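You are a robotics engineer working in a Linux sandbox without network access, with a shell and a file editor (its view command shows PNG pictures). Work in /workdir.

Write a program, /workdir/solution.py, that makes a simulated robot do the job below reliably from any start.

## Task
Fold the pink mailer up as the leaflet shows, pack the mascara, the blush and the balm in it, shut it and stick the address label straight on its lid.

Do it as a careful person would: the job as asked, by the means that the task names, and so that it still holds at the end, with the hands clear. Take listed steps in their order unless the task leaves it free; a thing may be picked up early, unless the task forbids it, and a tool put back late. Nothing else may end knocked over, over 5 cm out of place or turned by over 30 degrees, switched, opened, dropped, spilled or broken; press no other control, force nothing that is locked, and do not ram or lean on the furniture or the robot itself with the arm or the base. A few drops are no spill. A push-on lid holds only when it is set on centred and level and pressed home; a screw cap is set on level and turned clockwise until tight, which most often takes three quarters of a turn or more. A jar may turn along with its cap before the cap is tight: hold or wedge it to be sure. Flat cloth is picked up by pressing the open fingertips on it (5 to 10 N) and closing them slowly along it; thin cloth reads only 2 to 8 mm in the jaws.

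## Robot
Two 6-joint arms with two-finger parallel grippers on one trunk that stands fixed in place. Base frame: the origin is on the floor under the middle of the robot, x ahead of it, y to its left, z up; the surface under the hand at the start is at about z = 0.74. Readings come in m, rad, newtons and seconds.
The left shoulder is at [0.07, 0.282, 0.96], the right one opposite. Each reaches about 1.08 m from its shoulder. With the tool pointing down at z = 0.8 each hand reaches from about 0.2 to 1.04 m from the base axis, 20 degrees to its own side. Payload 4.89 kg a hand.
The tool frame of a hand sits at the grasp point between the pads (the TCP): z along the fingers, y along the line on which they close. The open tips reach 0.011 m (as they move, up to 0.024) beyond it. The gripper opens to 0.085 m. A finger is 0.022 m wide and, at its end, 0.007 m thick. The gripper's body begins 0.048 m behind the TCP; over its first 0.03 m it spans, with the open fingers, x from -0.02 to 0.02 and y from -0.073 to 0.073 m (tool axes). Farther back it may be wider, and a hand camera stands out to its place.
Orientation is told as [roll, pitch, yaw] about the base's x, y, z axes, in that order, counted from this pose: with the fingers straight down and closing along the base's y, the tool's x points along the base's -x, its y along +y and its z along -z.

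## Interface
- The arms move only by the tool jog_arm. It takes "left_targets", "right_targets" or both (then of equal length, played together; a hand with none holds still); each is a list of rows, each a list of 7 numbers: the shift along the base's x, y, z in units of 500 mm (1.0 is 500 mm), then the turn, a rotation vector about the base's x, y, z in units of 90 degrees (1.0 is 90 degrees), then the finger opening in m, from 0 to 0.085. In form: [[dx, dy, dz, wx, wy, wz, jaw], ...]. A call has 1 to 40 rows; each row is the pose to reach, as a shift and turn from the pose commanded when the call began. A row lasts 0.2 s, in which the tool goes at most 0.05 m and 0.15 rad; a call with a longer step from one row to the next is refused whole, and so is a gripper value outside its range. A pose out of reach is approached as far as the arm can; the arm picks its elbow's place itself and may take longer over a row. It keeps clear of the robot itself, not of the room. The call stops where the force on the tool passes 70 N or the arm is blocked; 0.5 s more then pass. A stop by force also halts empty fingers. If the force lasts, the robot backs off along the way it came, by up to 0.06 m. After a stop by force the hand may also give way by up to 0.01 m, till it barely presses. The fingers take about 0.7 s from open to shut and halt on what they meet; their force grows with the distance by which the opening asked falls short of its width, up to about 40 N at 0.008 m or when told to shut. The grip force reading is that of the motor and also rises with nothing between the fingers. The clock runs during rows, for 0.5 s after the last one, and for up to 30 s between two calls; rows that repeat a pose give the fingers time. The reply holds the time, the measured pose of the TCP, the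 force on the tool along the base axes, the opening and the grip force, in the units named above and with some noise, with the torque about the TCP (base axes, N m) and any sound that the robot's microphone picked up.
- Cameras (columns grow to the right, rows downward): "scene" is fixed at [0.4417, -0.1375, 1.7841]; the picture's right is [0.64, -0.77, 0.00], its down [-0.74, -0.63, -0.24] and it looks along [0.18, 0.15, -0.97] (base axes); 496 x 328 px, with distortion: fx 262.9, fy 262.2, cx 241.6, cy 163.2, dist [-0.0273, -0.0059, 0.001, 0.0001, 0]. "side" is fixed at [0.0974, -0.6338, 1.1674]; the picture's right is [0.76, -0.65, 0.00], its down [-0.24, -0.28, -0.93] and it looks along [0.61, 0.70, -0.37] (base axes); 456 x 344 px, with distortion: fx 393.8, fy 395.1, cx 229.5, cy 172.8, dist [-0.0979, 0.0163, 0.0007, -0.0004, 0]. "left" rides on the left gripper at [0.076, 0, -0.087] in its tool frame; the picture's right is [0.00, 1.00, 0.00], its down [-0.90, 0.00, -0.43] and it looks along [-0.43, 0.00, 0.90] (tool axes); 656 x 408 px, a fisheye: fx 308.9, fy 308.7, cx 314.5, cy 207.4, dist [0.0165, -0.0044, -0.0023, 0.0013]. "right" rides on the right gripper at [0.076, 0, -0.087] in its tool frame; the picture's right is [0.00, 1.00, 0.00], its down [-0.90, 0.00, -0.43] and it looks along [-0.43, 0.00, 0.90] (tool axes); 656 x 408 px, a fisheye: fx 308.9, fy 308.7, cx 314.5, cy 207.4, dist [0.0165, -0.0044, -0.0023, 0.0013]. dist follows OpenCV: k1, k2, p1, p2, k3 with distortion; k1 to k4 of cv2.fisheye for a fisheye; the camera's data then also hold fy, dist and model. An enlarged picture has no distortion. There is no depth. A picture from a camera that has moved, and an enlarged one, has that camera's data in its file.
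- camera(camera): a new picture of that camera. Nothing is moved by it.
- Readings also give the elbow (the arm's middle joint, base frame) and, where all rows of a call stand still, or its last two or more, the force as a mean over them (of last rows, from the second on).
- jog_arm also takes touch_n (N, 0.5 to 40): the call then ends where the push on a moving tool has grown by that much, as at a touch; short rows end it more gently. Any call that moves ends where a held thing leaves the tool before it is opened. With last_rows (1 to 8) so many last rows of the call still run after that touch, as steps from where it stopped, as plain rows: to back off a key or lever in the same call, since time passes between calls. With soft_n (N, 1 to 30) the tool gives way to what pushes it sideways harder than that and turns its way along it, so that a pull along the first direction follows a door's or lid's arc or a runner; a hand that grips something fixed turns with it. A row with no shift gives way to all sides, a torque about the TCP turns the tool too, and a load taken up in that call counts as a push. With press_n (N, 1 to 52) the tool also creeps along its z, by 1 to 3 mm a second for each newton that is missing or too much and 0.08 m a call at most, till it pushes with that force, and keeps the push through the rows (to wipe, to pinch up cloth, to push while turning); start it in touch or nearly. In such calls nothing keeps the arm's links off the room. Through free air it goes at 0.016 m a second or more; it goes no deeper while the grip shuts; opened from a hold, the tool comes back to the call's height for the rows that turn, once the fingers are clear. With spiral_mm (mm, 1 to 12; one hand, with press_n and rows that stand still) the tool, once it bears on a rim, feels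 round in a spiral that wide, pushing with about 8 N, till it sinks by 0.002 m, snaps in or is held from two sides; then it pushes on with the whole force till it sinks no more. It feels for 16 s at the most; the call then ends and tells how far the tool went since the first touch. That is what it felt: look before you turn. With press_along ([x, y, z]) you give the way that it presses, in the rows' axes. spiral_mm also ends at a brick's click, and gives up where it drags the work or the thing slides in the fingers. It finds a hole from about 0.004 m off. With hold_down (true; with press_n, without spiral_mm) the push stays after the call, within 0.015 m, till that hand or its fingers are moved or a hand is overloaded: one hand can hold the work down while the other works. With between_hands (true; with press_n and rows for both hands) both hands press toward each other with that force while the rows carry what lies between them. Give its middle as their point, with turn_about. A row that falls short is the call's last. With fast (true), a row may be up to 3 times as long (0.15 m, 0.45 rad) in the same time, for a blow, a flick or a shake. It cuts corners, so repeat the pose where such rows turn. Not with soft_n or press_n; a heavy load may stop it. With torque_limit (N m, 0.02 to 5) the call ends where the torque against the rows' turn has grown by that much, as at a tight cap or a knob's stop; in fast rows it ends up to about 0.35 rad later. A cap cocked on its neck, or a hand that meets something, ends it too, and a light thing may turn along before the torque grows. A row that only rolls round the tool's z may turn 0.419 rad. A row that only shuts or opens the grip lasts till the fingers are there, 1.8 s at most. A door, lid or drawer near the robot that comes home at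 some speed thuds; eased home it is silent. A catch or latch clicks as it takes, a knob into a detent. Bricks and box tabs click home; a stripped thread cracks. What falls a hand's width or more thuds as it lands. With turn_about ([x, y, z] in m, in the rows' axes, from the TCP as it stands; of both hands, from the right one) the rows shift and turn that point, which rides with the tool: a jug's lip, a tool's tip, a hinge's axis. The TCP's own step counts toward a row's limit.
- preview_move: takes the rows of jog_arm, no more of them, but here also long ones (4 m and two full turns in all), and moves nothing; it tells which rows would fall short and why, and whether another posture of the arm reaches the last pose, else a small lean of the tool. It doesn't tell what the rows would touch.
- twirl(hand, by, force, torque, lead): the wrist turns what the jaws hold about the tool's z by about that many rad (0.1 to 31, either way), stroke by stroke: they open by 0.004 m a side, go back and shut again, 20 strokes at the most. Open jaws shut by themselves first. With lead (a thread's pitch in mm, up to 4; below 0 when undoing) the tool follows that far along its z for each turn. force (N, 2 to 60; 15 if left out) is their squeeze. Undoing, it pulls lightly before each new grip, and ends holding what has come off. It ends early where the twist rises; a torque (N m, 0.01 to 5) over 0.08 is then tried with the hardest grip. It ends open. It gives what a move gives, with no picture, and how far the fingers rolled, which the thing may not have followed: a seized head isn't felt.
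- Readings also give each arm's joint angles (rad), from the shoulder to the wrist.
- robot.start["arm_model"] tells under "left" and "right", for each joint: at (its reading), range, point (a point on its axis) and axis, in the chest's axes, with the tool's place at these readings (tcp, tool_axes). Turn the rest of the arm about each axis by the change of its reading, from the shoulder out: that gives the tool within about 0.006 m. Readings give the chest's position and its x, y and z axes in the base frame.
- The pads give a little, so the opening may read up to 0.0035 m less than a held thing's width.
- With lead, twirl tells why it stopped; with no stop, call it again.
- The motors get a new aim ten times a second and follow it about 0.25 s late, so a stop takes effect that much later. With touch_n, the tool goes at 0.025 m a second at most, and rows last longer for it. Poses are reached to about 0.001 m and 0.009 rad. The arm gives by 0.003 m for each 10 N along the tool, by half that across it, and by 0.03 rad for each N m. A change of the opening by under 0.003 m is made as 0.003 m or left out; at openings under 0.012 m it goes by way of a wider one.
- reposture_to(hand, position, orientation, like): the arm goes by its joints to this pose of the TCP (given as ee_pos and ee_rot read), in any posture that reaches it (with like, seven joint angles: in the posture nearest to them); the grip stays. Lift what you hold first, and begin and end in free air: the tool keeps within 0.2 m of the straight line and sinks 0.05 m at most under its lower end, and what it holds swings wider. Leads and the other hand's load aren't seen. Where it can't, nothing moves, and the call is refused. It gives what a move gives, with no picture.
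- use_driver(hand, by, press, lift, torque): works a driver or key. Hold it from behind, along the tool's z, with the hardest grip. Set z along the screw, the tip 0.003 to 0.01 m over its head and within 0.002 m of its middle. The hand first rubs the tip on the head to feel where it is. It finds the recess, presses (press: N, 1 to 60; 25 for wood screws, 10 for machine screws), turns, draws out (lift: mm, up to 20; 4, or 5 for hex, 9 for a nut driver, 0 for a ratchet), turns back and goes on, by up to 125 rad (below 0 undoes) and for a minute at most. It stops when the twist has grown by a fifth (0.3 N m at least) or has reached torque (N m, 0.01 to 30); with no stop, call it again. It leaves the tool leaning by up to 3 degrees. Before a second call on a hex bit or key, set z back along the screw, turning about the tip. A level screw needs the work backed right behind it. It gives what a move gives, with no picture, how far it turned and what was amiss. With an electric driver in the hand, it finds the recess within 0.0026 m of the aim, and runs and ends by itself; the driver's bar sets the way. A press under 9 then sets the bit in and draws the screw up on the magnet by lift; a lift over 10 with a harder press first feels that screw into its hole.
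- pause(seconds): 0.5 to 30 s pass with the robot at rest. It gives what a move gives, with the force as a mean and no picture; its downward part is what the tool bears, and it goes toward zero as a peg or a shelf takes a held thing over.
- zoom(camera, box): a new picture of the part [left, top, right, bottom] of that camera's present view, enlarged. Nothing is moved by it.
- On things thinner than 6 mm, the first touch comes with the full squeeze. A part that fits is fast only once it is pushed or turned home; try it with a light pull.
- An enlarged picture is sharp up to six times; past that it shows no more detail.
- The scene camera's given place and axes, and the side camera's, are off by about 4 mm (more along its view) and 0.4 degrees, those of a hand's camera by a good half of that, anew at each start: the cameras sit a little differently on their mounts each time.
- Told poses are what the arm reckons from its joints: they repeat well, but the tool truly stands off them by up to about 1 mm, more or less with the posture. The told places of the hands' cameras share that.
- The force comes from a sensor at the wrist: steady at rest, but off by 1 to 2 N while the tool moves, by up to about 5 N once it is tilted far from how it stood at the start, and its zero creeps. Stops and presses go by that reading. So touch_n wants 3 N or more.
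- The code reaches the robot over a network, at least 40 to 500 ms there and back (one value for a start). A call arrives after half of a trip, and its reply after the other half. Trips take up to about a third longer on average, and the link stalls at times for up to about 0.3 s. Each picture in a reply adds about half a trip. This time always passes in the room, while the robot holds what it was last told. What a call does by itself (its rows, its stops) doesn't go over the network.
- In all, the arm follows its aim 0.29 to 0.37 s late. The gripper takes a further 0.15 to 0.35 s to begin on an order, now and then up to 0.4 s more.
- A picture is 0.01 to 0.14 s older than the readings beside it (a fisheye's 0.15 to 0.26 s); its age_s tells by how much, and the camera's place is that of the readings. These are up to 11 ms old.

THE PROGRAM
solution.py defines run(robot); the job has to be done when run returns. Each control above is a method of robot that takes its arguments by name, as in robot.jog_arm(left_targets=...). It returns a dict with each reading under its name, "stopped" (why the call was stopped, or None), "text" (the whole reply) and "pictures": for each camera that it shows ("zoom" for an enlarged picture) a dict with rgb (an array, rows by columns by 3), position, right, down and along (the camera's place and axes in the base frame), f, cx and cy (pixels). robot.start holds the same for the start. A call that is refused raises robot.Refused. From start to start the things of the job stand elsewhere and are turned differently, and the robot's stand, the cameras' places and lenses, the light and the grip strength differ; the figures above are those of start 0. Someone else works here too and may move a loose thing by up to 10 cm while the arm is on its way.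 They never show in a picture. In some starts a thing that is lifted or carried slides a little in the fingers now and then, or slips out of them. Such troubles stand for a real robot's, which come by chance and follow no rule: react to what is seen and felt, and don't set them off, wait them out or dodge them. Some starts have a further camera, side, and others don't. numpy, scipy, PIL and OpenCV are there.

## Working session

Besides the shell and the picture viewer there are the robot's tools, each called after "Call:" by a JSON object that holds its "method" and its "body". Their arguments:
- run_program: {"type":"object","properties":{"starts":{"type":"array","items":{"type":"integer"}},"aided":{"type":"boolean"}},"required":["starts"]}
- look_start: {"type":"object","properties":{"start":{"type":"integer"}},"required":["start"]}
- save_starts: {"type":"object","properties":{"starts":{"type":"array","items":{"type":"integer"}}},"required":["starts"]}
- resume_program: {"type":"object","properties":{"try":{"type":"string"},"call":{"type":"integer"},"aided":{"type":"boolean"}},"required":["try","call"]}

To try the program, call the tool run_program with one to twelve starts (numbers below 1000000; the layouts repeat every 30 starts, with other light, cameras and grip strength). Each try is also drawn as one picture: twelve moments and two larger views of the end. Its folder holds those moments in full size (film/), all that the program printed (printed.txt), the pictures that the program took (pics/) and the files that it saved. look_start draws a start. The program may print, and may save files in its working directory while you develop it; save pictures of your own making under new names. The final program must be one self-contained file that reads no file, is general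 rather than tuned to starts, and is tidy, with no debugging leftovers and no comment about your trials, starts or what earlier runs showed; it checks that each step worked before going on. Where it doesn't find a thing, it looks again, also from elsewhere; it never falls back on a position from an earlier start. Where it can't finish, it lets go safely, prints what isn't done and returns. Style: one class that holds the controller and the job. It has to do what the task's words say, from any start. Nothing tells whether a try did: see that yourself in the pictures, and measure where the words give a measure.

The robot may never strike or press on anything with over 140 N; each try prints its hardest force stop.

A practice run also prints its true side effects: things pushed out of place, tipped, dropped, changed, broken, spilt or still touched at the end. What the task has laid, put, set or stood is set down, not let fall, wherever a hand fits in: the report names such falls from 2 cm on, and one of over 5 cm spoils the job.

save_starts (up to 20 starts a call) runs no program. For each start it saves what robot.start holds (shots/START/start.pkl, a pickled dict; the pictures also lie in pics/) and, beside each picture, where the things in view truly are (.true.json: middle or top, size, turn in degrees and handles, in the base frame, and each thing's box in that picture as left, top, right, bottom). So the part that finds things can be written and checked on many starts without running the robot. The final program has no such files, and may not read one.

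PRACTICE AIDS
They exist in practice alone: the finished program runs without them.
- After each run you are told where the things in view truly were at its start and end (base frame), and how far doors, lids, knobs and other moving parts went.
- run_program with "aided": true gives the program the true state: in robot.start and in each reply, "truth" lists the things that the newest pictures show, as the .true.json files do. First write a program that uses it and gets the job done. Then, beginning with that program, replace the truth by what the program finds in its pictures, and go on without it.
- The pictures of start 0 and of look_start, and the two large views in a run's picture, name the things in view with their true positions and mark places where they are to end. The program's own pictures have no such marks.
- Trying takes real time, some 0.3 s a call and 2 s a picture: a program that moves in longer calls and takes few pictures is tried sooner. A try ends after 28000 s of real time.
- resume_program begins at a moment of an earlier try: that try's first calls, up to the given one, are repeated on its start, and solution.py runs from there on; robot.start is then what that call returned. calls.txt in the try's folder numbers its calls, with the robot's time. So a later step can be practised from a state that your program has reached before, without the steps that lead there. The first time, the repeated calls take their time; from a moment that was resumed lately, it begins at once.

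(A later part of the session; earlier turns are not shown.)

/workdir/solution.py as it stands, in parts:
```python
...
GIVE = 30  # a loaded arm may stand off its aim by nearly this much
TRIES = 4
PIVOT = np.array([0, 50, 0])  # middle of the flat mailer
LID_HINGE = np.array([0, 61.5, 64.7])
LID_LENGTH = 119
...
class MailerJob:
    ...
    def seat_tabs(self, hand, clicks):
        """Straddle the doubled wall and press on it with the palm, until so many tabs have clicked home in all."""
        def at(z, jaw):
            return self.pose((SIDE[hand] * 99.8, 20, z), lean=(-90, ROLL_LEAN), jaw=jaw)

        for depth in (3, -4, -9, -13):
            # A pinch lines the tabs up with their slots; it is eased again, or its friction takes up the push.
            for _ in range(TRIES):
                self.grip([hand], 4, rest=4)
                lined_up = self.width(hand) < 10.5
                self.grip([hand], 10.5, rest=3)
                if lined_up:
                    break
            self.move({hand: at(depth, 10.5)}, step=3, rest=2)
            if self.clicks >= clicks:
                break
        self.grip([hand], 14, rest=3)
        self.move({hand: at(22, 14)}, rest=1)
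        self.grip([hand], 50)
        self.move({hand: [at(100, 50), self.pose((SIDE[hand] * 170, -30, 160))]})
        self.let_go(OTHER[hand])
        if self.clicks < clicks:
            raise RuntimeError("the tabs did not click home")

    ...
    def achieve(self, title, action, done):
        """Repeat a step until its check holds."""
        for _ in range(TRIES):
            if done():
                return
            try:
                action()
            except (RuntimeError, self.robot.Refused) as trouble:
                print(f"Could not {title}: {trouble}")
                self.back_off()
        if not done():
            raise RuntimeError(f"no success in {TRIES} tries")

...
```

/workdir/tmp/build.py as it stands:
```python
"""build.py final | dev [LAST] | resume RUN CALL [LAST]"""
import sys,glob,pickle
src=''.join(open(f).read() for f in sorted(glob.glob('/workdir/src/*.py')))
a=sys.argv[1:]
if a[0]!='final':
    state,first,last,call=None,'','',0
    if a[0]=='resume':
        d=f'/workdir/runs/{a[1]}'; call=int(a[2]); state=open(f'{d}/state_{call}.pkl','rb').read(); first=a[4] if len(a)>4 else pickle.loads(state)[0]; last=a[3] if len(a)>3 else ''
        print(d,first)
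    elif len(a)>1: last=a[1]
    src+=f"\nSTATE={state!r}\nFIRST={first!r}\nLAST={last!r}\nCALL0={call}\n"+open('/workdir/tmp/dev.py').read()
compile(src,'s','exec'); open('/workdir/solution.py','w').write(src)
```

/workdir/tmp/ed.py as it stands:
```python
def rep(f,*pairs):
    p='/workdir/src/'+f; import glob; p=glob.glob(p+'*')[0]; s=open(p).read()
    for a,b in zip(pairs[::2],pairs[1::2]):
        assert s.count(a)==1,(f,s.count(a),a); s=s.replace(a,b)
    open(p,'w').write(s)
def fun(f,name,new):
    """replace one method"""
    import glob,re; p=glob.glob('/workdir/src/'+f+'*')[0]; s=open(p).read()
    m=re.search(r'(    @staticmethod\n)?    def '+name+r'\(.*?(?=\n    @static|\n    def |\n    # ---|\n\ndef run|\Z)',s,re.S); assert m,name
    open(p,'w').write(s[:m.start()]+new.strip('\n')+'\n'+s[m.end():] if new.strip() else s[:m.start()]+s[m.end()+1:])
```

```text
truly, at the start (base frame, m): pink mailer middle [0.604, 0.098, 0.741], turned 149.0 degrees; mascara middle [0.673, 0.441, 0.749], turned 66.0 degrees; pink mailer inside top [0.602, 0.095, 0.743], turned 149.0 degrees; blush middle [0.529, 0.327, 0.748], turned -167.0 degrees; balm middle [0.536, -0.313, 0.748], turned 31.0 degrees; address label middle [0.728, -0.235, 0.815], turned -77.0 degrees; pink mailer right front ear middle [0.542, 0.243, 0.741], turned to -0.0 degrees (shut 90.0, open 0.0); pink mailer front wall middle [0.652, 0.178, 0.741], turned to 0.0 degrees (shut 90.0, open 0.0); pink mailer right outer wall middle [0.488, 0.168, 0.741], turned to 0.0 degrees (shut 90.0, open 0.0); pink mailer right wall top middle [0.458, 0.186, 0.741], turned to 0.0 degrees (shut 90.0, open 0.0); pink mailer right inner wall middle [0.429, 0.204, 0.741], turned to 0.0 degrees (shut 90.0, open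 0.0); pink mailer tuck flap middle [0.463, -0.135, 0.741], turned to -0.0 degrees (shut 90.0, open 0.0); pink mailer left lid wing middle [0.607, -0.12, 0.741], turned to 0.0 degrees (shut 90.0, open 0.0); pink mailer lid middle [0.509, -0.059, 0.741], turned to -0.0 degrees (shut 90.0, open 0.0); label feeder middle [0.762, -0.227, 0.777], turned -77.0 degrees; pink mailer left back ear middle [0.666, -0.046, 0.741], turned to 0.0 degrees (shut 90.0, open 0.0)
truly, at the end (base frame, m): pink mailer middle [0.636, 0.059, 0.741], turned -90.0 degrees; mascara middle [0.639, 0.119, 0.752], turned 0.0 degrees; pink mailer inside top [0.64, 0.059, 0.743], turned -90.0 degrees; blush middle [0.643, 0.06, 0.751], turned 180.0 degrees; balm middle [0.617, 0.006, 0.751], turned 30.0 degrees; address label middle [0.638, 0.059, 0.804], turned -90.0 degrees; pink mailer right wall top middle [0.636, -0.041, 0.805], turned to 88.9 degrees (shut 90.0, open 0.0); pink mailer left wall top middle [0.636, 0.159, 0.805], turned to 88.3 degrees (shut 90.0, open 0.0); label feeder middle [0.762, -0.227, 0.777], turned -77.0 degrees; pink mailer left outer wall middle [0.636, 0.163, 0.773], turned to 89.6 degrees (shut 90.0, open 0.0); pink mailer right outer wall middle [0.636, -0.045, 0.773], turned to 89.6 degrees (shut 90.0, open 0.0); pink mailer right lid wing middle [0.637, -0.033, 0.779], turned to 89.0 degrees (shut 90.0, open 0.0); pink mailer left lid wing middle [0.636, 0.151, 0.779], turned to 89.0 degrees (shut 90.0, open 0.0); pink mailer left inner wall middle [0.636, 0.155, 0.774], turned to 91.1 degrees (shut 90.0, open 0.0); pink mailer right inner wall middle [0.636, -0.037, 0.774], turned to 90.5 degrees (shut 90.0, open 0.0); pink mailer left back ear middle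 [0.669, 0.159, 0.771], turned to 89.5 degrees (shut 90.0, open 0.0)
truly, parts that move: pink mailer right front ear turns from 90 (shut) to 0 (open) degrees: -0 at the start, -0.8 to 137 on the way, 89.5 at the end; pink mailer front wall turns from 90 (shut) to 0 (open) degrees: 0 at the start, 0 to 134.6 on the way, 89.3 at the end; pink mailer right outer wall turns from 90 (shut) to 0 (open) degrees: 0 at the start, 0 to 90.4 on the way, 89.6 at the end; pink mailer right wall top turns from 90 (shut) to 0 (open) degrees: 0 at the start, -0.1 to 99.7 on the way, 88.9 at the end; pink mailer right inner wall turns from 90 (shut) to 0 (open) degrees: 0 at the start, 0 to 106.8 on the way, 90.5 at the end; pink mailer tuck flap turns from 90 (shut) to 0 (open) degrees: -0 at the start, -0 to 126 on the way, 88.1 at the end; pink mailer left lid wing turns from 90 (shut) to 0 (open) degrees: 0 at the start, 0 to 99.8 on the way, 89 at the end; pink mailer lid turns from 90 (shut) to 0 (open) degrees: -0 at the start, -48.6 to 91.5 on the way, 91.5 at the end
Could not pack the blush: the blush is not in the fingers
calls 369 t=857 real 1337s M636,59,-90 Tflap=88 LWtop=88

start 113: the program ran to its end; ended at 773 s after 342 calls; force stops 0; side effects: none; picture: runs/083_start113/film.png
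truly, at the start (base frame, m): pink mailer middle [0.588, 0.01, 0.741], turned -74.0 degrees; mascara middle [0.717, 0.292, 0.749], turned 88.0 degrees; pink mailer inside top [0.591, 0.011, 0.743], turned -74.0 degrees; blush middle [0.553, 0.312, 0.748], turned 20.0 degrees; balm middle [0.461, -0.26, 0.748], turned 171.0 degrees; address label middle [0.571, -0.328, 0.815], turned -109.0 degrees; pink mailer left inner wall middle [0.531, 0.206, 0.741], turned to 0.0 degrees (shut 90.0, open 0.0); pink mailer left wall top middle [0.541, 0.173, 0.741], turned to 0.0 degrees (shut 90.0, open 0.0); pink mailer left outer wall middle [0.55, 0.139, 0.741], turned to 0.0 degrees (shut 90.0, open 0.0); pink mailer left back ear middle [0.641, 0.157, 0.741], turned to 0.0 degrees (shut 90.0, open 0.0); pink mailer left front ear middle [0.464, 0.107, 0.741], turned to -0.0 degrees (shut 90.0, open 0.0); label feeder middle [0.604, -0.34, 0.777], turned -109.0 degrees; pink mailer left lid wing middle [0.734, 0.172, 0.741], turned to 0.0 degrees (shut 90.0, open 0.0); pink mailer right inner wall middle [0.644, -0.187, 0.741], turned to 0.0 degrees (shut 90.0, open 0.0); pink mailer right wall top middle [0.635, -0.154, 0.741], turned to 0.0 degrees (shut 90.0, open 0.0); pink mailer right outer wall middle [0.625, -0.12, 0.741], turned to 0.0 degrees (shut 90.0, open 0.0)
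truly, at the end (base frame, m): pink mailer middle [0.636, 0.027, 0.741], turned -90.0 degrees; mascara middle [0.639, 0.087, 0.752], turned 179.0 degrees; pink mailer inside top [0.64, 0.027, 0.743], turned -90.0 degrees; blush middle [0.643, 0.033, 0.751], turned -2.0 degrees; balm middle [0.619, -0.026, 0.751], turned -171.0 degrees; address label middle [0.639, 0.028, 0.804], turned -90.0 degrees; pink mailer right wall top middle [0.636, -0.073, 0.805], turned to 87.6 degrees (shut 90.0, open 0.0); pink mailer left wall top middle [0.637, 0.127, 0.805], turned to 88.2 degrees (shut 90.0, open 0.0); label feeder middle [0.604, -0.34, 0.777], turned -109.0 degrees; pink mailer right outer wall middle [0.636, -0.077, 0.773], turned to 89.6 degrees (shut 90.0, open 0.0); pink mailer right lid wing middle [0.636, -0.065, 0.779], turned to 89.0 degrees (shut 90.0, open 0.0); pink mailer left outer wall middle [0.637, 0.131, 0.773], turned to 89.6 degrees (shut 90.0, open 0.0); pink mailer left lid wing middle [0.637, 0.119, 0.779], turned to 89.0 degrees (shut 90.0, open 0.0); pink mailer right inner wall middle [0.636, -0.069, 0.774], turned to 91.7 degrees (shut 90.0, open 0.0); pink mailer left inner wall middle [0.637, 0.123, 0.774], turned to 91.1 degrees (shut 90.0, open 0.0); pink mailer right front ear middle [0.601, -0.073, 0.772], turned to 89.5 degrees (shut 90.0, open 0.0)
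truly, parts that move: pink mailer left inner wall turns from 90 (shut) to 0 (open) degrees: 0 at the start, 0 to 109.9 on the way, 91.1 at the end; pink mailer left wall top turns from 90 (shut) to 0 (open) degrees: 0 at the start, -0.1 to 98.6 on the way, 88.2 at the end; pink mailer left outer wall turns from 90 (shut) to 0 (open) degrees: 0 at the start, 0 to 102.2 on the way, 89.6 at the end; pink mailer left back ear turns from 90 (shut) to 0 (open) degrees: 0 at the start, -0.8 to 138.7 on the way, 89.5 at the end; pink mailer left front ear turns from 90 (shut) to 0 (open) degrees: -0 at the start, -0.4 to 140.9 on the way, 89.5 at the end; pink mailer left lid wing turns from 90 (shut) to 0 (open) degrees: 0 at the start, 0 to 99.7 on the way, 89 at the end; pink mailer right inner wall turns from 90 (shut) to 0 (open) degrees: 0 at the start, 0 to 109.8 on the way, 91.7 at the end; pink mailer right wall top turns from 90 (shut) to 0 (open) degrees: 0 at the start, -0.2 to 99.4 on the way, 87.6 at the end
calls 342 t=773 real 1291s M636,27,-90 Tflap=88 LWtop=88 RWtop=88 RIwall=92

start 114: the program ran to its end; ended at 787 s after 304 calls; force stops 0; side effects: none; picture: runs/083_start114/film.png
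truly, at the start (base frame, m): pink mailer middle [0.607, 0.042, 0.741], turned -91.0 degrees; mascara middle [0.62, 0.411, 0.749], turned 6.0 degrees; pink mailer inside top [0.611, 0.042, 0.743], turned -91.0 degrees; blush middle [0.899, 0.262, 0.748], turned -4.0 degrees; balm middle [0.575, -0.269, 0.748], turned -133.0 degrees; address label middle [0.811, -0.346, 0.815], turned -82.0 degrees; pink mailer left inner wall middle [0.61, 0.246, 0.741], turned to 0.0 degrees (shut 90.0, open 0.0); pink mailer left wall top middle [0.61, 0.212, 0.741], turned to 0.0 degrees (shut 90.0, open 0.0); pink mailer left outer wall middle [0.609, 0.177, 0.741], turned to 0.0 degrees (shut 90.0, open 0.0); pink mailer left front ear middle [0.517, 0.171, 0.741], turned to -0.0 degrees (shut 90.0, open 0.0); pink mailer left back ear middle [0.701, 0.168, 0.741], turned to 0.0 degrees (shut 90.0, open 0.0); pink mailer right inner wall middle [0.603, -0.162, 0.741], turned to 0.0 degrees (shut 90.0, open 0.0); pink mailer right wall top middle [0.604, -0.128, 0.741], turned to 0.0 degrees (shut 90.0, open 0.0); pink mailer left lid wing middle [0.794, 0.154, 0.741], turned to 0.0 degrees (shut 90.0, open 0.0); pink mailer right outer wall middle [0.604, -0.093, 0.741], turned to 0.0 degrees (shut 90.0, open 0.0); pink mailer right front ear middle [0.513, -0.084, 0.741], turned to -0.0 degrees (shut 90.0, open 0.0)
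truly, at the end (base frame, m): pink mailer middle [0.638, 0.018, 0.741], turned -90.0 degrees; mascara middle [0.641, 0.084, 0.752], turned 0.0 degrees; pink mailer inside top [0.642, 0.018, 0.743], turned -90.0 degrees; blush middle [0.645, 0.028, 0.751], turned -3.0 degrees; balm middle [0.623, -0.036, 0.751], turned -133.0 degrees; address label middle [0.641, 0.017, 0.804], turned -90.0 degrees; pink mailer right wall top middle [0.638, -0.082, 0.805], turned to 89.3 degrees (shut 90.0, open 0.0); pink mailer left wall top middle [0.639, 0.119, 0.805], turned to 86.5 degrees (shut 90.0, open 0.0); pink mailer right outer wall middle [0.638, -0.085, 0.773], turned to 89.6 degrees (shut 90.0, open 0.0); pink mailer right lid wing middle [0.639, -0.074, 0.779], turned to 89.0 degrees (shut 90.0, open 0.0); pink mailer left outer wall middle [0.639, 0.122, 0.773], turned to 89.6 degrees (shut 90.0, open 0.0); pink mailer left lid wing middle [0.639, 0.111, 0.779], turned to 89.0 degrees (shut 90.0, open 0.0); pink mailer right inner wall middle [0.638, -0.078, 0.774], turned to 90.1 degrees (shut 90.0, open 0.0); pink mailer left inner wall middle [0.639, 0.115, 0.774], turned to 92.9 degrees (shut 90.0, open 0.0); pink mailer right back ear middle [0.672, -0.082, 0.771], turned to 89.5 degrees (shut 90.0, open 0.0); pink mailer right front ear middle [0.604, -0.082, 0.772], turned to 89.5 degrees (shut 90.0, open 0.0)
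truly, parts that move: pink mailer left inner wall turns from 90 (shut) to 0 (open) degrees: 0 at the start, 0 to 109.1 on the way, 92.9 at the end; pink mailer left wall top turns from 90 (shut) to 0 (open) degrees: 0 at the start, 0 to 92.5 on the way, 86.5 at the end; pink mailer left outer wall turns from 90 (shut) to 0 (open) degrees: 0 at the start, 0 to 101.5 on the way, 89.6 at the end; pink mailer left front ear turns from 90 (shut) to 0 (open) degrees: -0 at the start, -0.3 to 141.3 on the way, 89.5 at the end; pink mailer left back ear turns from 90 (shut) to 0 (open) degrees: 0 at the start, -0.8 to 137.3 on the way, 89.5 at the end; pink mailer right inner wall turns from 90 (shut) to 0 (open) degrees: 0 at the start, 0 to 108.6 on the way, 90.1 at the end; pink mailer right wall top turns from 90 (shut) to 0 (open) degrees: 0 at the start, 0 to 99.4 on the way, 89.3 at the end; pink mailer left lid wing turns from 90 (shut) to 0 (open) degrees: 0 at the start, 0 to 99.9 on the way, 89 at the end
Could not pack the mascara: stopped in row 16 (left hand): the held thing left the tool; the commanded pose is now the measured one
calls 304 t=787 real 1257s M638,18,-90 Tflap=88 LWtop=86 LIwall=93

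start 116: the program ran to its end; ended at 718 s after 338 calls; force stops 0; side effects: none; picture: runs/083_start116/film.png
truly, at the start (base frame, m): pink mailer middle [0.67, 0.067, 0.741], turned -153.0 degrees; mascara middle [0.652, 0.35, 0.749], turned 84.0 degrees; pink mailer inside top [0.671, 0.064, 0.743], turned -153.0 degrees; blush middle [0.554, 0.237, 0.748], turned -162.0 degrees; balm middle [0.559, -0.331, 0.748], turned 6.0 degrees; address label middle [0.794, -0.365, 0.815], turned -56.0 degrees; pink mailer front wall middle [0.627, 0.149, 0.741], turned to 0.0 degrees (shut 90.0, open 0.0); pink mailer left front ear middle [0.741, 0.207, 0.741], turned to -0.0 degrees (shut 90.0, open 0.0); pink mailer right front ear middle [0.514, 0.09, 0.741], turned to -0.0 degrees (shut 90.0, open 0.0); pink mailer right back ear middle [0.599, -0.073, 0.741], turned to 0.0 degrees (shut 90.0, open 0.0); pink mailer left outer wall middle [0.789, 0.129, 0.741], turned to 0.0 degrees (shut 90.0, open 0.0); pink mailer right lid wing middle [0.652, -0.151, 0.741], turned to 0.0 degrees (shut 90.0, open 0.0); pink mailer right inner wall middle [0.488, -0.027, 0.741], turned to 0.0 degrees (shut 90.0, open 0.0); pink mailer right outer wall middle [0.55, 0.005, 0.741], turned to 0.0 degrees (shut 90.0, open 0.0); pink mailer left wall top middle [0.82, 0.145, 0.741], turned to 0.0 degrees (shut 90.0, open 0.0); pink mailer right wall top middle [0.519, -0.011, 0.741], turned to 0.0 degrees (shut 90.0, open 0.0)
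truly, at the end (base frame, m): pink mailer middle [0.639, 0.018, 0.741], turned -89.0 degrees; mascara middle [0.637, 0.079, 0.752], turned 1.0 degrees; pink mailer inside top [0.643, 0.018, 0.743], turned -89.0 degrees; blush middle [0.644, 0.024, 0.751], turned 180.0 degrees; balm middle [0.621, -0.04, 0.751], turned 9.0 degrees; address label middle [0.64, 0.018, 0.804], turned -89.0 degrees; pink mailer right wall top middle [0.641, -0.082, 0.805], turned to 87.7 degrees (shut 90.0, open 0.0); pink mailer left wall top middle [0.638, 0.118, 0.805], turned to 86.3 degrees (shut 90.0, open 0.0); pink mailer right outer wall middle [0.641, -0.085, 0.773], turned to 89.6 degrees (shut 90.0, open 0.0); pink mailer right lid wing middle [0.641, -0.074, 0.779], turned to 89.0 degrees (shut 90.0, open 0.0); pink mailer left outer wall middle [0.637, 0.122, 0.773], turned to 89.6 degrees (shut 90.0, open 0.0); pink mailer right inner wall middle [0.641, -0.078, 0.774], turned to 91.7 degrees (shut 90.0, open 0.0); pink mailer left lid wing middle [0.638, 0.11, 0.779], turned to 89.0 degrees (shut 90.0, open 0.0); pink mailer right front ear middle [0.606, -0.083, 0.772], turned to 89.5 degrees (shut 90.0, open 0.0); pink mailer left inner wall middle [0.638, 0.114, 0.774], turned to 93.0 degrees (shut 90.0, open 0.0); pink mailer right back ear middle [0.674, -0.081, 0.771], turned to 89.5 degrees (shut 90.0, open 0.0)
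truly, parts that move: pink mailer front wall turns from 90 (shut) to 0 (open) degrees: 0 at the start, 0 to 133.4 on the way, 89.3 at the end; pink mailer left front ear turns from 90 (shut) to 0 (open) degrees: -0 at the start, -0.1 to 140.1 on the way, 89.5 at the end; pink mailer right front ear turns from 90 (shut) to 0 (open) degrees: -0 at the start, -0.1 to 139.7 on the way, 89.5 at the end; pink mailer right back ear turns from 90 (shut) to 0 (open) degrees: 0 at the start, -0.8 to 136.2 on the way, 89.5 at the end; pink mailer left outer wall turns from 90 (shut) to 0 (open) degrees: 0 at the start, 0 to 102.3 on the way, 89.6 at the end; pink mailer right lid wing turns from 90 (shut) to 0 (open) degrees: 0 at the start, 0 to 98.7 on the way, 89 at the end; pink mailer right inner wall turns from 90 (shut) to 0 (open) degrees: 0 at the start, 0 to 106 on the way, 91.7 at the end; pink mailer right outer wall turns from 90 (shut) to 0 (open) degrees: 0 at the start, 0 to 90.4 on the way, 89.6 at the end
calls 338 t=718 real 1162s M639,18,-89 Tflap=88 LWtop=86 LIwall=93 RWtop=88 RIwall=92
```

```bash
cd /workdir; awk '/STEP pack the blush/{c++} /STEP pack the balm/{exit} c>=1' runs/083_start102/log.txt | grep -v "make_way\|rise:\|view_mailer\|back_off\|## spot\|## measure" | cut -c1-190; echo; grep -h "measure stuck" runs/083_start*/log.txt; for s in 119 92; do echo == $s; grep "locate blush\|grasp:" runs/083_start$s/log.txt | cut -c1-120 | head -24; done
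```

```text
## STEP pack the blush call 203
205 jog_arm t=566 locate:573<locate:1347 L[-310,79,105] F[0,0,0] w85.3 g0 | M639,30,-90 lid=-24 Tflap=66 LLwing=17 LWtop=86 LIwall=94 RWtop=88
## locate blush [752.5 364.3 -58.3] err -0.5,0.3,-0.3
## fits blush True 0
207 jog_arm t=569 grasp:733<pack:1094 L[-334,115,27] F[1,-1,1] w60.5 g0 | M639,30,-90 lid=-24 Tflap=66 LLwing=17 LWtop=86 LIwall=94 RWtop=88
208 jog_arm t=571 grasp:734<pack:1094 L[-334,114,7] F[0,-1,1] w60.5 g0 | M639,30,-90 lid=-24 Tflap=66 LLwing=17 LWtop=86 LIwall=94 RWtop=88
209 jog_arm t=572 grasp:737<pack:1094 L[-334,114,7] F[0,-1,0] w43.2 g11 | M639,30,-90 lid=-24 Tflap=66 LLwing=17 LWtop=86 LIwall=94 RWtop=88
211 jog_arm t=577 pack:1101 L[-113,9,98] F[0,0,1] w40.5 g0 STOP stopped in row 14 (left hand): the held thing left the tool; the commanded pose is now the measured one | M639,30,-90 lid=-24 
## look share 0.99 at [638.6, 29.8, -90.0] err -0.4,-0.2,-0.0 Fwall 89/89 Bwall 90/90 lid -25/-24 Tflap 67/66 LLwing 16/17
## STEP pack the blush call 218
220 jog_arm t=598 locate:573<locate:1347 L[-313,80,105] F[0,-1,0] w85.3 g0 | M639,30,-90 lid=-24 Tflap=66 LLwing=17 LWtop=86 LIwall=94 RWtop=88
223 jog_arm t=603 search:550<locate:578 L[-300,62,330] F[1,-1,0] w85.3 g0 R[360,61,330] F[-1,0,0] w85.3 g0 | M639,30,-90 lid=-24 Tflap=66 LLwing=17 LWtop=86 LIwall=94 RWtop=88
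228 jog_arm t=611 locate:573<locate:1347 L[-210,-14,105] F[0,0,1] w85.3 g0 | M639,30,-90 lid=-24 Tflap=66 LLwing=17 LWtop=86 LIwall=94 RWtop=88
## locate blush [645.6 217.7 -89.6] err -0.4,-0.3,-0.6
## fits blush True 0
230 jog_arm t=615 grasp:733<pack:1094 L[-188,7,27] F[0,0,0] w60.5 g0 | M639,30,-90 lid=-24 Tflap=66 LLwing=17 LWtop=86 LIwall=94 RWtop=88
231 jog_arm t=617 grasp:734<pack:1094 L[-188,8,7] F[1,0,1] w60.5 g0 | M639,30,-90 lid=-24 Tflap=66 LLwing=17 LWtop=86 LIwall=94 RWtop=88
232 jog_arm t=619 grasp:737<pack:1094 L[-188,7,7] F[0,0,0] w43.2 g11 | M639,30,-90 lid=-24 Tflap=66 LLwing=17 LWtop=86 LIwall=94 RWtop=88
234 jog_arm t=623 pack:1101 L[-38,8,96] F[0,0,0] w40.5 g0 STOP stopped in row 12 (left hand): the held thing left the tool; the commanded pose is now the measured one | M639,28,-90 lid=-24 T
## look share 0.95 at [638.5, 27.8, -89.7] err -0.5,-0.2,0.3 Fwall 89/89 Bwall 90/90 lid -24/-24 Tflap 67/66 LLwing 17/17
## STEP pack the blush call 241
243 jog_arm t=643 locate:573<locate:1347 L[-190,-32,105] F[1,-1,1] w85.3 g0 | M639,28,-90 lid=-24 Tflap=66 LLwing=17 LWtop=86 LIwall=94 RWtop=88
247 jog_arm t=651 locate:573<locate:1347 L[-130,-30,105] F[0,-1,1] w85.3 g0 | M639,28,-90 lid=-24 Tflap=66 LLwing=17 LWtop=86 LIwall=94 RWtop=88
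## locate blush [647.1 157.9 -91. ] err -0.9,0.9,0.0
## fits blush False 0
249 jog_arm t=656 drag_free:702<approach:724 L[-130,10,52] F[0,-1,1] w0.0 g36 | M639,28,-90 lid=-24 Tflap=66 LLwing=17 LWtop=86 LIwall=94 RWtop=88
250 jog_arm t=659 drag_free:703<approach:724 L[-130,10,19] F[0,0,2] w0.0 g36 STOP stopped in row 9 (left hand): the force on the tool changed by as much as was asked; the commanded pose now 
251 jog_arm t=662 drag_free:705<approach:724 L[-174,10,19] F[2,-2,5] w0.0 g34 | M640,29,-90 lid=-24 Tflap=66 LLwing=15 LWtop=86 LIwall=94 RWtop=88
252 jog_arm t=664 let_go:272<drag_free:708 L[-175,10,62] F[-1,0,0] w0.0 g36 | M640,29,-90 lid=-24 Tflap=66 LLwing=15 LWtop=86 LIwall=94 RWtop=88
255 jog_arm t=672 locate:573<locate:1347 L[-176,-30,105] F[1,-1,1] w85.3 g0 | M640,29,-90 lid=-24 Tflap=66 LLwing=15 LWtop=86 LIwall=94 RWtop=88
## locate blush [647.2 203.  -90.9] err 0.2,-0.0,0.1
## fits blush False 0
257 jog_arm t=677 drag_free:702<approach:724 L[-175,10,51] F[0,-1,0] w0.0 g35 | M640,29,-90 lid=-24 Tflap=66 LLwing=15 LWtop=86 LIwall=94 RWtop=88
258 jog_arm t=680 drag_free:703<approach:724 L[-175,10,20] F[0,0,2] w0.0 g34 STOP stopped in row 9 (left hand): the force on the tool changed by as much as was asked; the commanded pose now 
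259 jog_arm t=683 drag_free:705<approach:724 L[-220,10,19] F[2,0,6] w0.0 g34 | M640,29,-90 lid=-24 Tflap=66 LLwing=15 LWtop=86 LIwall=94 RWtop=88
260 jog_arm t=685 let_go:272<drag_free:708 L[-220,10,62] F[0,-1,0] w0.0 g35 | M640,29,-90 lid=-24 Tflap=66 LLwing=15 LWtop=86 LIwall=94 RWtop=88
263 jog_arm t=693 locate:573<locate:1347 L[-220,-30,105] F[0,-1,1] w85.3 g0 | M640,29,-90 lid=-24 Tflap=66 LLwing=15 LWtop=86 LIwall=94 RWtop=88
## locate blush [647.4 247.9 -91. ] err -0.6,-0.1,-0.0
## fits blush True 0
265 jog_arm t=696 grasp:733<pack:1094 L[-220,10,27] F[0,-1,1] w60.5 g0 | M640,29,-90 lid=-24 Tflap=66 LLwing=15 LWtop=86 LIwall=94 RWtop=88
266 jog_arm t=698 grasp:734<pack:1094 L[-220,10,7] F[0,-1,1] w60.5 g0 | M640,29,-90 lid=-24 Tflap=66 LLwing=15 LWtop=86 LIwall=94 RWtop=88
267 jog_arm t=700 grasp:737<pack:1094 L[-220,10,7] F[0,-1,0] w43.2 g10 | M640,29,-90 lid=-24 Tflap=66 LLwing=15 LWtop=86 LIwall=94 RWtop=88
269 jog_arm t=704 pack:1101 L[-4,8,75] F[0,-1,1] w40.5 g0 STOP stopped in row 12 (left hand): the held thing left the tool; the commanded pose is now the measured one | M640,29,-90 lid=-24 T
## look share 0.97 at [639.3, 28.7, -90.1] err -0.7,-0.3,-0.1 Fwall 89/89 Bwall 90/90 lid -24/-24 Tflap 67/66 LLwing 15/15
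## STEP pack the mascara call 276
278 jog_arm t=726 locate:573<locate:1347 L[-385,-67,105] F[0,0,1] w85.3 g0 | M640,29,-90 lid=-24 Tflap=66 LLwing=15 LWtop=86 LIwall=94 RWtop=88
## locate mascara [597.2 446.9 -54.5] err 0.2,-0.1,0.5
## fits mascara True 0
280 jog_arm t=729 grasp:733<pack:1094 L[-419,-43,28] F[1,-1,1] w48.3 g0 | M640,29,-90 lid=-24 Tflap=66 LLwing=15 LWtop=86 LIwall=94 RWtop=88
281 jog_arm t=731 grasp:734<pack:1094 L[-419,-43,7] F[1,-1,1] w48.3 g0 | M640,29,-90 lid=-24 Tflap=66 LLwing=15 LWtop=86 LIwall=94 RWtop=88
282 jog_arm t=733 grasp:737<pack:1094 L[-418,-43,7] F[0,-1,1] w31.3 g14 | M640,29,-90 lid=-24 Tflap=66 LLwing=15 LWtop=86 LIwall=94 RWtop=88
284 jog_arm t=738 pack:1101 L[-55,4,40] F[1,0,1] w31.3 g14 | M640,29,-90 lid=-24 Tflap=66 LLwing=15 LWtop=86 LIwall=94 RWtop=88
285 jog_arm t=740 set_down:750<pack:1103 L[-55,4,30] F[1,0,1] w31.6 g14 STOP stopped in row 2 (left hand): the force on the tool changed by as much as was asked; the commanded pose now li | 
286 jog_arm t=742 grip:260<set_down:751 L[-55,4,30] F[1,-1,1] w36.7 g0 | M640,29,-90 lid=-24 Tflap=66 LLwing=15 LWtop=86 LIwall=94 RWtop=88
287 jog_arm t=744 pack:1105 L[-190,-40,151] F[1,0,0] w36.7 g0 | M640,29,-90 lid=-24 Tflap=66 LLwing=15 LWtop=86 LIwall=94 RWtop=88
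## look share 0.98 at [639.1, 28.6, -90.1] err -0.9,-0.4,-0.1 Fwall 89/89 Bwall 90/90 lid -24/-24 Tflap 67/66 LLwing 14/15

## measure stuck label [ 0.8 -0.8  0. ] 1.0
## measure stuck label [-0.  -0.3 -0.1] 1.0
## measure stuck label [ 0.6 -0.5 -0.1] 1.0
## measure stuck label [0.9 0.7 0.5] 0.9
## measure stuck label [ 0.3 -0.9 -0.3] 0.99
## measure stuck label [-1.2  0.2 -0.3] 1.0
## measure stuck label [-0.2 -0.2  0.4] 0.99
## measure stuck label [0.6 0.5 0.2] 1.0
## measure stuck label [ 0.2  0.  -0.2] 1.0
## measure stuck label [ 2.1 -1.  -0. ] 1.0
## measure stuck label [-0.7  0.5  0. ] 1.0
## measure stuck label [0.3 0.8 0.1] 1.0
== 119
18 jog_arm t=28 grasp:733<make_room:761 L[-159,-287,27] F[0,0,0] w48.4 g0 | M695,11,-137
19 jog_arm t=29 grasp:734<make_room:761 L[-160,-287,7] F[0,1,0] w48.4 g0 | M695,11,-137
20 jog_arm t=31 grasp:737<make_room:761 L[-160,-286,7] F[0,1,0] w31.7 g8 | M695,11,-137
29 jog_arm t=46 grasp:733<make_room:761 R[210,125,28] F[1,-1,0] w60.1 g0 | M695,11,-137
30 jog_arm t=47 grasp:734<make_room:761 R[210,125,7] F[0,0,1] w60.1 g0 | M695,11,-137
31 jog_arm t=49 grasp:737<make_room:761 R[210,125,7] F[0,0,0] w44.0 g18 | M695,11,-137
## locate blush [ 797.4  270.5 -131.6] err -0.6,0.5,-0.6
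39 jog_arm t=62 grasp:733<make_room:761 L[-254,-118,27] F[0,1,0] w60.5 g0 | M695,11,-137
40 jog_arm t=64 grasp:734<make_room:761 L[-254,-118,7] F[-1,0,0] w60.5 g0 | M695,11,-137
41 jog_arm t=66 grasp:737<make_room:761 L[-254,-118,7] F[-1,0,-1] w41.1 g0 | M695,11,-137
42 jog_arm t=67 grasp:737<make_room:761 L[-254,-118,6] F[-1,0,0] w14.3 g0 | M695,11,-137
## locate blush [ 704.   273.1 -129.4] err -0.0,0.1,-0.4
54 jog_arm t=88 grasp:733<make_room:761 L[-188,-184,27] F[-1,0,0] w60.5 g0 | M695,11,-137
55 jog_arm t=90 grasp:734<make_room:761 L[-188,-184,7] F[-1,1,0] w60.5 g0 | M695,11,-137
56 jog_arm t=91 grasp:737<make_room:761 L[-188,-183,7] F[0,1,0] w43.6 g7 | M695,11,-137
## locate blush [ 748.8  310.2 -130.4] err 0.8,0.2,-0.4
262 jog_arm t=592 grasp:733<pack:1094 L[-290,110,26] F[-1,1,0] w60.1 g0 | M639,20,-90 lid=-24 Tflap=66 LLwing=17 LWtop=8
263 jog_arm t=594 grasp:734<pack:1094 L[-291,110,7] F[0,1,0] w60.1 g0 | M639,20,-90 lid=-24 Tflap=66 LLwing=17 LWtop=85 
264 jog_arm t=596 grasp:737<pack:1094 L[-291,110,7] F[0,1,0] w43.6 g8 | M639,20,-90 lid=-24 Tflap=66 LLwing=17 LWtop=85 
277 jog_arm t=622 grasp:733<pack:1094 L[-330,-19,27] F[0,1,0] w48.0 g0 | M639,20,-90 lid=-24 Tflap=66 LLwing=17 LWtop=85
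278 jog_arm t=624 grasp:734<pack:1094 L[-330,-19,7] F[0,1,0] w48.0 g0 | M639,20,-90 lid=-24 Tflap=66 LLwing=17 LWtop=85 
279 jog_arm t=625 grasp:737<pack:1094 L[-330,-19,8] F[-1,1,0] w31.7 g8 | M639,20,-90 lid=-24 Tflap=66 LLwing=17 LWtop=85
292 jog_arm t=651 grasp:733<pack:1094 R[289,-18,27] F[0,0,1] w60.1 g0 | M639,19,-90 lid=-24 Tflap=66 LLwing=17 LWtop=85 
293 jog_arm t=652 grasp:734<pack:1094 R[289,-18,7] F[-1,0,1] w60.1 g0 | M639,19,-90 lid=-24 Tflap=66 LLwing=17 LWtop=85 
== 92
## locate blush [530.  328.2 -77.2] err 1.0,1.2,-0.2
19 jog_arm t=31 grasp:733<make_room:761 L[182,-158,27] F[0,1,0] w60.4 g0 | M604,98,149
20 jog_arm t=33 grasp:734<make_room:761 L[182,-158,7] F[0,0,0] w60.4 g0 | M604,98,149
21 jog_arm t=34 grasp:737<make_room:761 L[182,-158,7] F[0,0,0] w43.5 g6 | M604,98,149
## locate blush [529.2 381.  -77.7] err 1.2,1.0,0.3
247 jog_arm t=599 grasp:733<pack:1094 L[-321,-109,28] F[1,-1,0] w60.4 g0 | M639,60,-90 lid=-23 Tflap=65 LLwing=16 LWtop=
248 jog_arm t=601 grasp:734<pack:1094 L[-321,-108,8] F[0,-1,1] w60.4 g0 | M639,60,-90 lid=-23 Tflap=65 LLwing=16 LWtop=8
249 jog_arm t=602 grasp:737<pack:1094 L[-321,-108,7] F[1,-1,1] w41.2 g0 | M639,60,-90 lid=-23 Tflap=65 LLwing=16 LWtop=8
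250 jog_arm t=604 grasp:737<pack:1094 L[-321,-108,7] F[1,0,0] w14.4 g0 | M639,60,-90 lid=-23 Tflap=65 LLwing=16 LWtop=88
## locate blush [541.1 288.  -77. ] err 0.1,1.0,0.0
265 jog_arm t=634 grasp:733<pack:1094 L[-228,-97,27] F[0,-1,1] w60.0 g0 | M639,60,-90 lid=-23 Tflap=65 LLwing=16 LWtop=8
266 jog_arm t=636 grasp:734<pack:1094 L[-228,-97,7] F[0,-1,1] w60.0 g0 | M639,60,-90 lid=-23 Tflap=65 LLwing=16 LWtop=88
267 jog_arm t=638 grasp:737<pack:1094 L[-228,-97,7] F[1,0,0] w43.5 g6 | M639,60,-90 lid=-23 Tflap=65 LLwing=16 LWtop=88
280 jog_arm t=665 grasp:733<pack:1094 L[-381,36,27] F[0,-1,1] w48.1 g0 | M639,60,-90 lid=-23 Tflap=65 LLwing=16 LWtop=88
281 jog_arm t=667 grasp:734<pack:1094 L[-381,36,7] F[0,-1,0] w48.1 g0 | M639,60,-90 lid=-23 Tflap=65 LLwing=16 LWtop=88
282 jog_arm t=668 grasp:737<pack:1094 L[-381,36,7] F[0,0,0] w31.5 g5 | M639,60,-90 lid=-23 Tflap=65 LLwing=16 LWtop=88
295 jog_arm t=696 grasp:733<pack:1094 R[372,-105,27] F[0,-1,2] w60.0 g0 | M639,59,-90 lid=-23 Tflap=65 LLwing=16 LWtop=8
296 jog_arm t=697 grasp:734<pack:1094 R[372,-105,7] F[-1,-1,0] w60.0 g0 | M639,59,-90 lid=-23 Tflap=65 LLwing=16 LWtop=8
297 jog_arm t=699 grasp:737<pack:1094 R[372,-105,8] F[0,-1,0] w43.5 g19 | M639,59,-90 lid=-23 Tflap=65 LLwing=16 LWtop=8
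```

```bash
cd /workdir && cat > tmp/e1.py <<'EOF'
exec(open('/workdir/tmp/ed.py').read())
rep('a','TRIES = 4\n','TRIES = 4\nSTEP_TRIES = 7\n')
rep('f','''        for _ in range(TRIES):
            if done():''','''        for _ in range(STEP_TRIES):
            if done():''','no success in {TRIES} tries','no success in {STEP_TRIES} tries')
EOF
python3 tmp/e1.py; python3 tmp/build.py final; python3 -m pyflakes solution.py 2>&1 | head; grep -n "truth\|open(\|pickle\|imwrite" solution.py; cp solution.py tmp/solution_084.py; wc -l solution.py
```

```text
python3.13: No module named pyflakes
1297 solution.py
```

Call:
{"method": "run_program", "body": {"starts": [1200,1201,1202,1203,1204,1205,1206,1207,1208,1209,1210,1211]}}

```text
start 1200: the program ran to its end; ended at 724 s after 299 calls; force stops 0; side effects: none; picture: runs/084_start1200/film.png
truly, at the start (base frame, m): pink mailer middle [0.607, 0.121, 0.741], turned -96.0 degrees; mascara middle [0.802, 0.377, 0.749], turned -144.0 degrees; pink mailer inside top [0.611, 0.12, 0.743], turned -96.0 degrees; blush middle [0.52, 0.375, 0.748], turned -165.0 degrees; balm middle [0.535, -0.276, 0.748], turned 145.0 degrees; address label middle [0.731, -0.249, 0.815], turned -53.0 degrees; pink mailer left inner wall middle [0.629, 0.324, 0.741], turned to 0.0 degrees (shut 90.0, open 0.0); pink mailer left wall top middle [0.626, 0.29, 0.741], turned to 0.0 degrees (shut 90.0, open 0.0); pink mailer right inner wall middle [0.585, -0.082, 0.741], turned to 0.0 degrees (shut 90.0, open 0.0); pink mailer right wall top middle [0.589, -0.048, 0.741], turned to 0.0 degrees (shut 90.0, open 0.0); pink mailer left outer wall middle [0.622, 0.255, 0.741], turned to 0.0 degrees (shut 90.0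, open 0.0); label feeder middle [0.759, -0.229, 0.777], turned -53.0 degrees; pink mailer left front ear middle [0.53, 0.257, 0.741], turned to -0.0 degrees (shut 90.0, open 0.0); pink mailer right outer wall middle [0.592, -0.013, 0.741], turned to 0.0 degrees (shut 90.0, open 0.0); pink mailer left back ear middle [0.712, 0.237, 0.741], turned to 0.0 degrees (shut 90.0, open 0.0); pink mailer right back ear middle [0.684, -0.016, 0.741], turned to 0.0 degrees (shut 90.0, open 0.0)
truly, at the end (base frame, m): pink mailer middle [0.638, 0.027, 0.741], turned -90.0 degrees; mascara middle [0.642, 0.086, 0.752], turned -180.0 degrees; pink mailer inside top [0.642, 0.027, 0.743], turned -90.0 degrees; blush middle [0.646, 0.029, 0.751], turned 179.0 degrees; balm middle [0.619, -0.024, 0.751], turned 146.0 degrees; address label middle [0.641, 0.026, 0.804], turned -90.0 degrees; pink mailer right wall top middle [0.638, -0.073, 0.805], turned to 88.4 degrees (shut 90.0, open 0.0); pink mailer left wall top middle [0.639, 0.127, 0.805], turned to 85.9 degrees (shut 90.0, open 0.0); label feeder middle [0.759, -0.229, 0.777], turned -53.0 degrees; pink mailer right outer wall middle [0.638, -0.077, 0.773], turned to 89.6 degrees (shut 90.0, open 0.0); pink mailer right lid wing middle [0.639, -0.065, 0.779], turned to 89.0 degrees (shut 90.0, open 0.0); pink mailer right inner wall middle [0.638, -0.069, 0.774], turned to 90.9 degrees (shut 90.0, open 0.0); pink mailer left outer wall middle [0.639, 0.131, 0.773], turned to 89.6 degrees (shut 90.0, open 0.0); pink mailer left lid wing middle [0.639, 0.119, 0.779], turned to 89.0 degrees (shut 90.0, open 0.0); pink mailer right back ear middle [0.672, -0.073, 0.771], turned to 89.5 degrees (shut 90.0, open 0.0); pink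 mailer right front ear middle [0.604, -0.073, 0.772], turned to 89.5 degrees (shut 90.0, open 0.0)
truly, parts that move: pink mailer left inner wall turns from 90 (shut) to 0 (open) degrees: 0 at the start, 0 to 109.5 on the way, 93.5 at the end; pink mailer left wall top turns from 90 (shut) to 0 (open) degrees: 0 at the start, 0 to 91.3 on the way, 85.9 at the end; pink mailer right inner wall turns from 90 (shut) to 0 (open) degrees: 0 at the start, 0 to 109 on the way, 90.9 at the end; pink mailer right wall top turns from 90 (shut) to 0 (open) degrees: 0 at the start, 0 to 99.1 on the way, 88.4 at the end; pink mailer left outer wall turns from 90 (shut) to 0 (open) degrees: 0 at the start, 0 to 101.9 on the way, 89.6 at the end; pink mailer left front ear turns from 90 (shut) to 0 (open) degrees: -0 at the start, -0.2 to 140.2 on the way, 89.5 at the end; pink mailer right outer wall turns from 90 (shut) to 0 (open) degrees: 0 at the start, 0 to 90.4 on the way, 89.6 at the end; pink mailer left back ear turns from 90 (shut) to 0 (open) degrees: 0 at the start, -1 to 138.1 on the way, 89.6 at the end

start 1201: the program ran to its end; ended at 887 s after 353 calls; force stops 0; side effects: none; picture: runs/084_start1201/film.png
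truly, at the start (base frame, m): pink mailer middle [0.752, 0.017, 0.741], turned 123.0 degrees; mascara middle [0.756, 0.293, 0.749], turned -14.0 degrees; pink mailer inside top [0.749, 0.015, 0.743], turned 123.0 degrees; blush middle [0.55, 0.418, 0.748], turned -144.0 degrees; balm middle [0.738, -0.245, 0.748], turned 114.0 degrees; address label middle [0.805, -0.353, 0.815], turned -103.0 degrees; pink mailer right inner wall middle [0.641, 0.189, 0.741], turned to 0.0 degrees (shut 90.0, open 0.0); pink mailer right wall top middle [0.66, 0.16, 0.741], turned to 0.0 degrees (shut 90.0, open 0.0); pink mailer left lid wing middle [0.659, -0.18, 0.741], turned to 0.0 degrees (shut 90.0, open 0.0); pink mailer right outer wall middle [0.679, 0.131, 0.741], turned to 0.0 degrees (shut 90.0, open 0.0); pink mailer right front ear middle [0.76, 0.174, 0.741], turned to -0.0 degrees (shut 90.0, open 0.0); pink mailer left back ear middle [0.744, -0.14, 0.741], turned to 0.0 degrees (shut 90.0, open 0.0); pink mailer right back ear middle [0.606, 0.074, 0.741], turned to 0.0 degrees (shut 90.0, open 0.0); label feeder middle [0.839, -0.361, 0.777], turned -103.0 degrees; pink mailer lid middle [0.597, -0.083, 0.741], turned to -0.0 degrees (shut 90.0, open 0.0); pink mailer tuck flap middle [0.523, -0.131, 0.741], turned to -0.0 degrees (shut 90.0, open 0.0)
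truly, at the end (base frame, m): pink mailer middle [0.637, 0.019, 0.741], turned -90.0 degrees; mascara middle [0.642, 0.078, 0.752], turned 0.0 degrees; pink mailer inside top [0.641, 0.019, 0.743], turned -90.0 degrees; blush middle [0.645, 0.024, 0.751], turned 177.0 degrees; balm middle [0.62, -0.036, 0.751], turned 128.0 degrees; address label middle [0.641, 0.019, 0.804], turned -90.0 degrees; pink mailer right wall top middle [0.638, -0.082, 0.805], turned to 88.7 degrees (shut 90.0, open 0.0); pink mailer left wall top middle [0.637, 0.119, 0.805], turned to 87.1 degrees (shut 90.0, open 0.0); pink mailer right outer wall middle [0.638, -0.085, 0.773], turned to 89.6 degrees (shut 90.0, open 0.0); pink mailer right lid wing middle [0.639, -0.074, 0.779], turned to 89.0 degrees (shut 90.0, open 0.0); pink mailer left outer wall middle [0.637, 0.122, 0.773], turned to 89.6 degrees (shut 90.0, open 0.0); pink mailer left lid wing middle [0.638, 0.111, 0.779], turned to 89.0 degrees (shut 90.0, open 0.0); pink mailer right inner wall middle [0.638, -0.078, 0.774], turned to 90.7 degrees (shut 90.0, open 0.0); pink mailer left inner wall middle [0.637, 0.115, 0.774], turned to 92.2 degrees (shut 90.0, open 0.0); pink mailer right front ear middle [0.604, -0.082, 0.772], turned to 89.5 degrees (shut 90.0, open 0.0); pink mailer right back ear middle [0.672, -0.081, 0.771], turned to 89.5 degrees (shut 90.0, open 0.0)
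truly, parts that move: pink mailer right inner wall turns from 90 (shut) to 0 (open) degrees: 0 at the start, 0 to 104.8 on the way, 90.7 at the end; pink mailer right wall top turns from 90 (shut) to 0 (open) degrees: 0 at the start, 0 to 99.7 on the way, 88.7 at the end; pink mailer left lid wing turns from 90 (shut) to 0 (open) degrees: 0 at the start, 0 to 99.8 on the way, 89 at the end; pink mailer right outer wall turns from 90 (shut) to 0 (open) degrees: 0 at the start, 0 to 90.4 on the way, 89.6 at the end; pink mailer right front ear turns from 90 (shut) to 0 (open) degrees: -0 at the start, -0.2 to 138.9 on the way, 89.5 at the end; pink mailer left back ear turns from 90 (shut) to 0 (open) degrees: 0 at the start, -0.8 to 137.6 on the way, 89.5 at the end; pink mailer right back ear turns from 90 (shut) to 0 (open) degrees: 0 at the start, -0.9 to 136.8 on the way, 89.5 at the end; pink mailer lid turns from 90 (shut) to 0 (open) degrees: -0 at the start, -50.1 to 91.5 on the way, 91.5 at the end

start 1202: the program ran to its end; ended at 815 s after 361 calls; force stops 0; side effects: none; picture: runs/084_start1202/film.png
truly, at the start (base frame, m): pink mailer middle [0.604, 0.098, 0.741], turned 149.0 degrees; mascara middle [0.673, 0.441, 0.749], turned 66.0 degrees; pink mailer inside top [0.602, 0.095, 0.743], turned 149.0 degrees; blush middle [0.529, 0.327, 0.748], turned -167.0 degrees; balm middle [0.536, -0.313, 0.748], turned 31.0 degrees; address label middle [0.728, -0.235, 0.815], turned -77.0 degrees; pink mailer left lid wing middle [0.607, -0.12, 0.741], turned to 0.0 degrees (shut 90.0, open 0.0); pink mailer tuck flap middle [0.463, -0.135, 0.741], turned to -0.0 degrees (shut 90.0, open 0.0); pink mailer lid middle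 [0.509, -0.059, 0.741], turned to -0.0 degrees (shut 90.0, open 0.0); pink mailer right front ear middle [0.542, 0.243, 0.741], turned to -0.0 degrees (shut 90.0, open 0.0); pink mailer right wall top middle [0.458, 0.186, 0.741], turned to 0.0 degrees (shut 90.0, open 0.0); pink mailer right outer wall middle [0.488, 0.168, 0.741], turned to 0.0 degrees (shut 90.0, open 0.0); pink mailer right inner wall middle [0.429, 0.204, 0.741], turned to 0.0 degrees (shut 90.0, open 0.0); pink mailer left back ear middle [0.666, -0.046, 0.741], turned to 0.0 degrees (shut 90.0, open 0.0); pink mailer back wall middle [0.556, 0.019, 0.741], turned to -0.0 degrees (shut 90.0, open 0.0); pink mailer front wall middle [0.652, 0.178, 0.741], turned to 0.0 degrees (shut 90.0, open 0.0)
truly, at the end (base frame, m): pink mailer middle [0.636, 0.058, 0.741], turned -90.0 degrees; mascara middle [0.639, 0.116, 0.752], turned -1.0 degrees; pink mailer inside top [0.64, 0.057, 0.743], turned -90.0 degrees; blush middle [0.641, 0.059, 0.751], turned 179.0 degrees; balm middle [0.614, 0.005, 0.751], turned 31.0 degrees; address label middle [0.639, 0.056, 0.804], turned -90.0 degrees; pink mailer right wall top middle [0.635, -0.043, 0.805], turned to 88.8 degrees (shut 90.0, open 0.0); pink mailer left wall top middle [0.636, 0.158, 0.805], turned to 87.9 degrees (shut 90.0, open 0.0); label feeder middle [0.762, -0.227, 0.777], turned -77.0 degrees; pink mailer right outer wall middle [0.635, -0.046, 0.773], turned to 89.6 degrees (shut 90.0, open 0.0); pink mailer right lid wing middle [0.636, -0.035, 0.779], turned to 89.0 degrees (shut 90.0, open 0.0); pink mailer right inner wall middle [0.635, -0.039, 0.774], turned to 90.6 degrees (shut 90.0, open 0.0); pink mailer left outer wall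 middle [0.636, 0.161, 0.773], turned to 89.6 degrees (shut 90.0, open 0.0); pink mailer left lid wing middle [0.637, 0.15, 0.779], turned to 89.0 degrees (shut 90.0, open 0.0); pink mailer right back ear middle [0.669, -0.043, 0.771], turned to 89.5 degrees (shut 90.0, open 0.0); pink mailer right front ear middle [0.601, -0.042, 0.772], turned to 89.5 degrees (shut 90.0, open 0.0)
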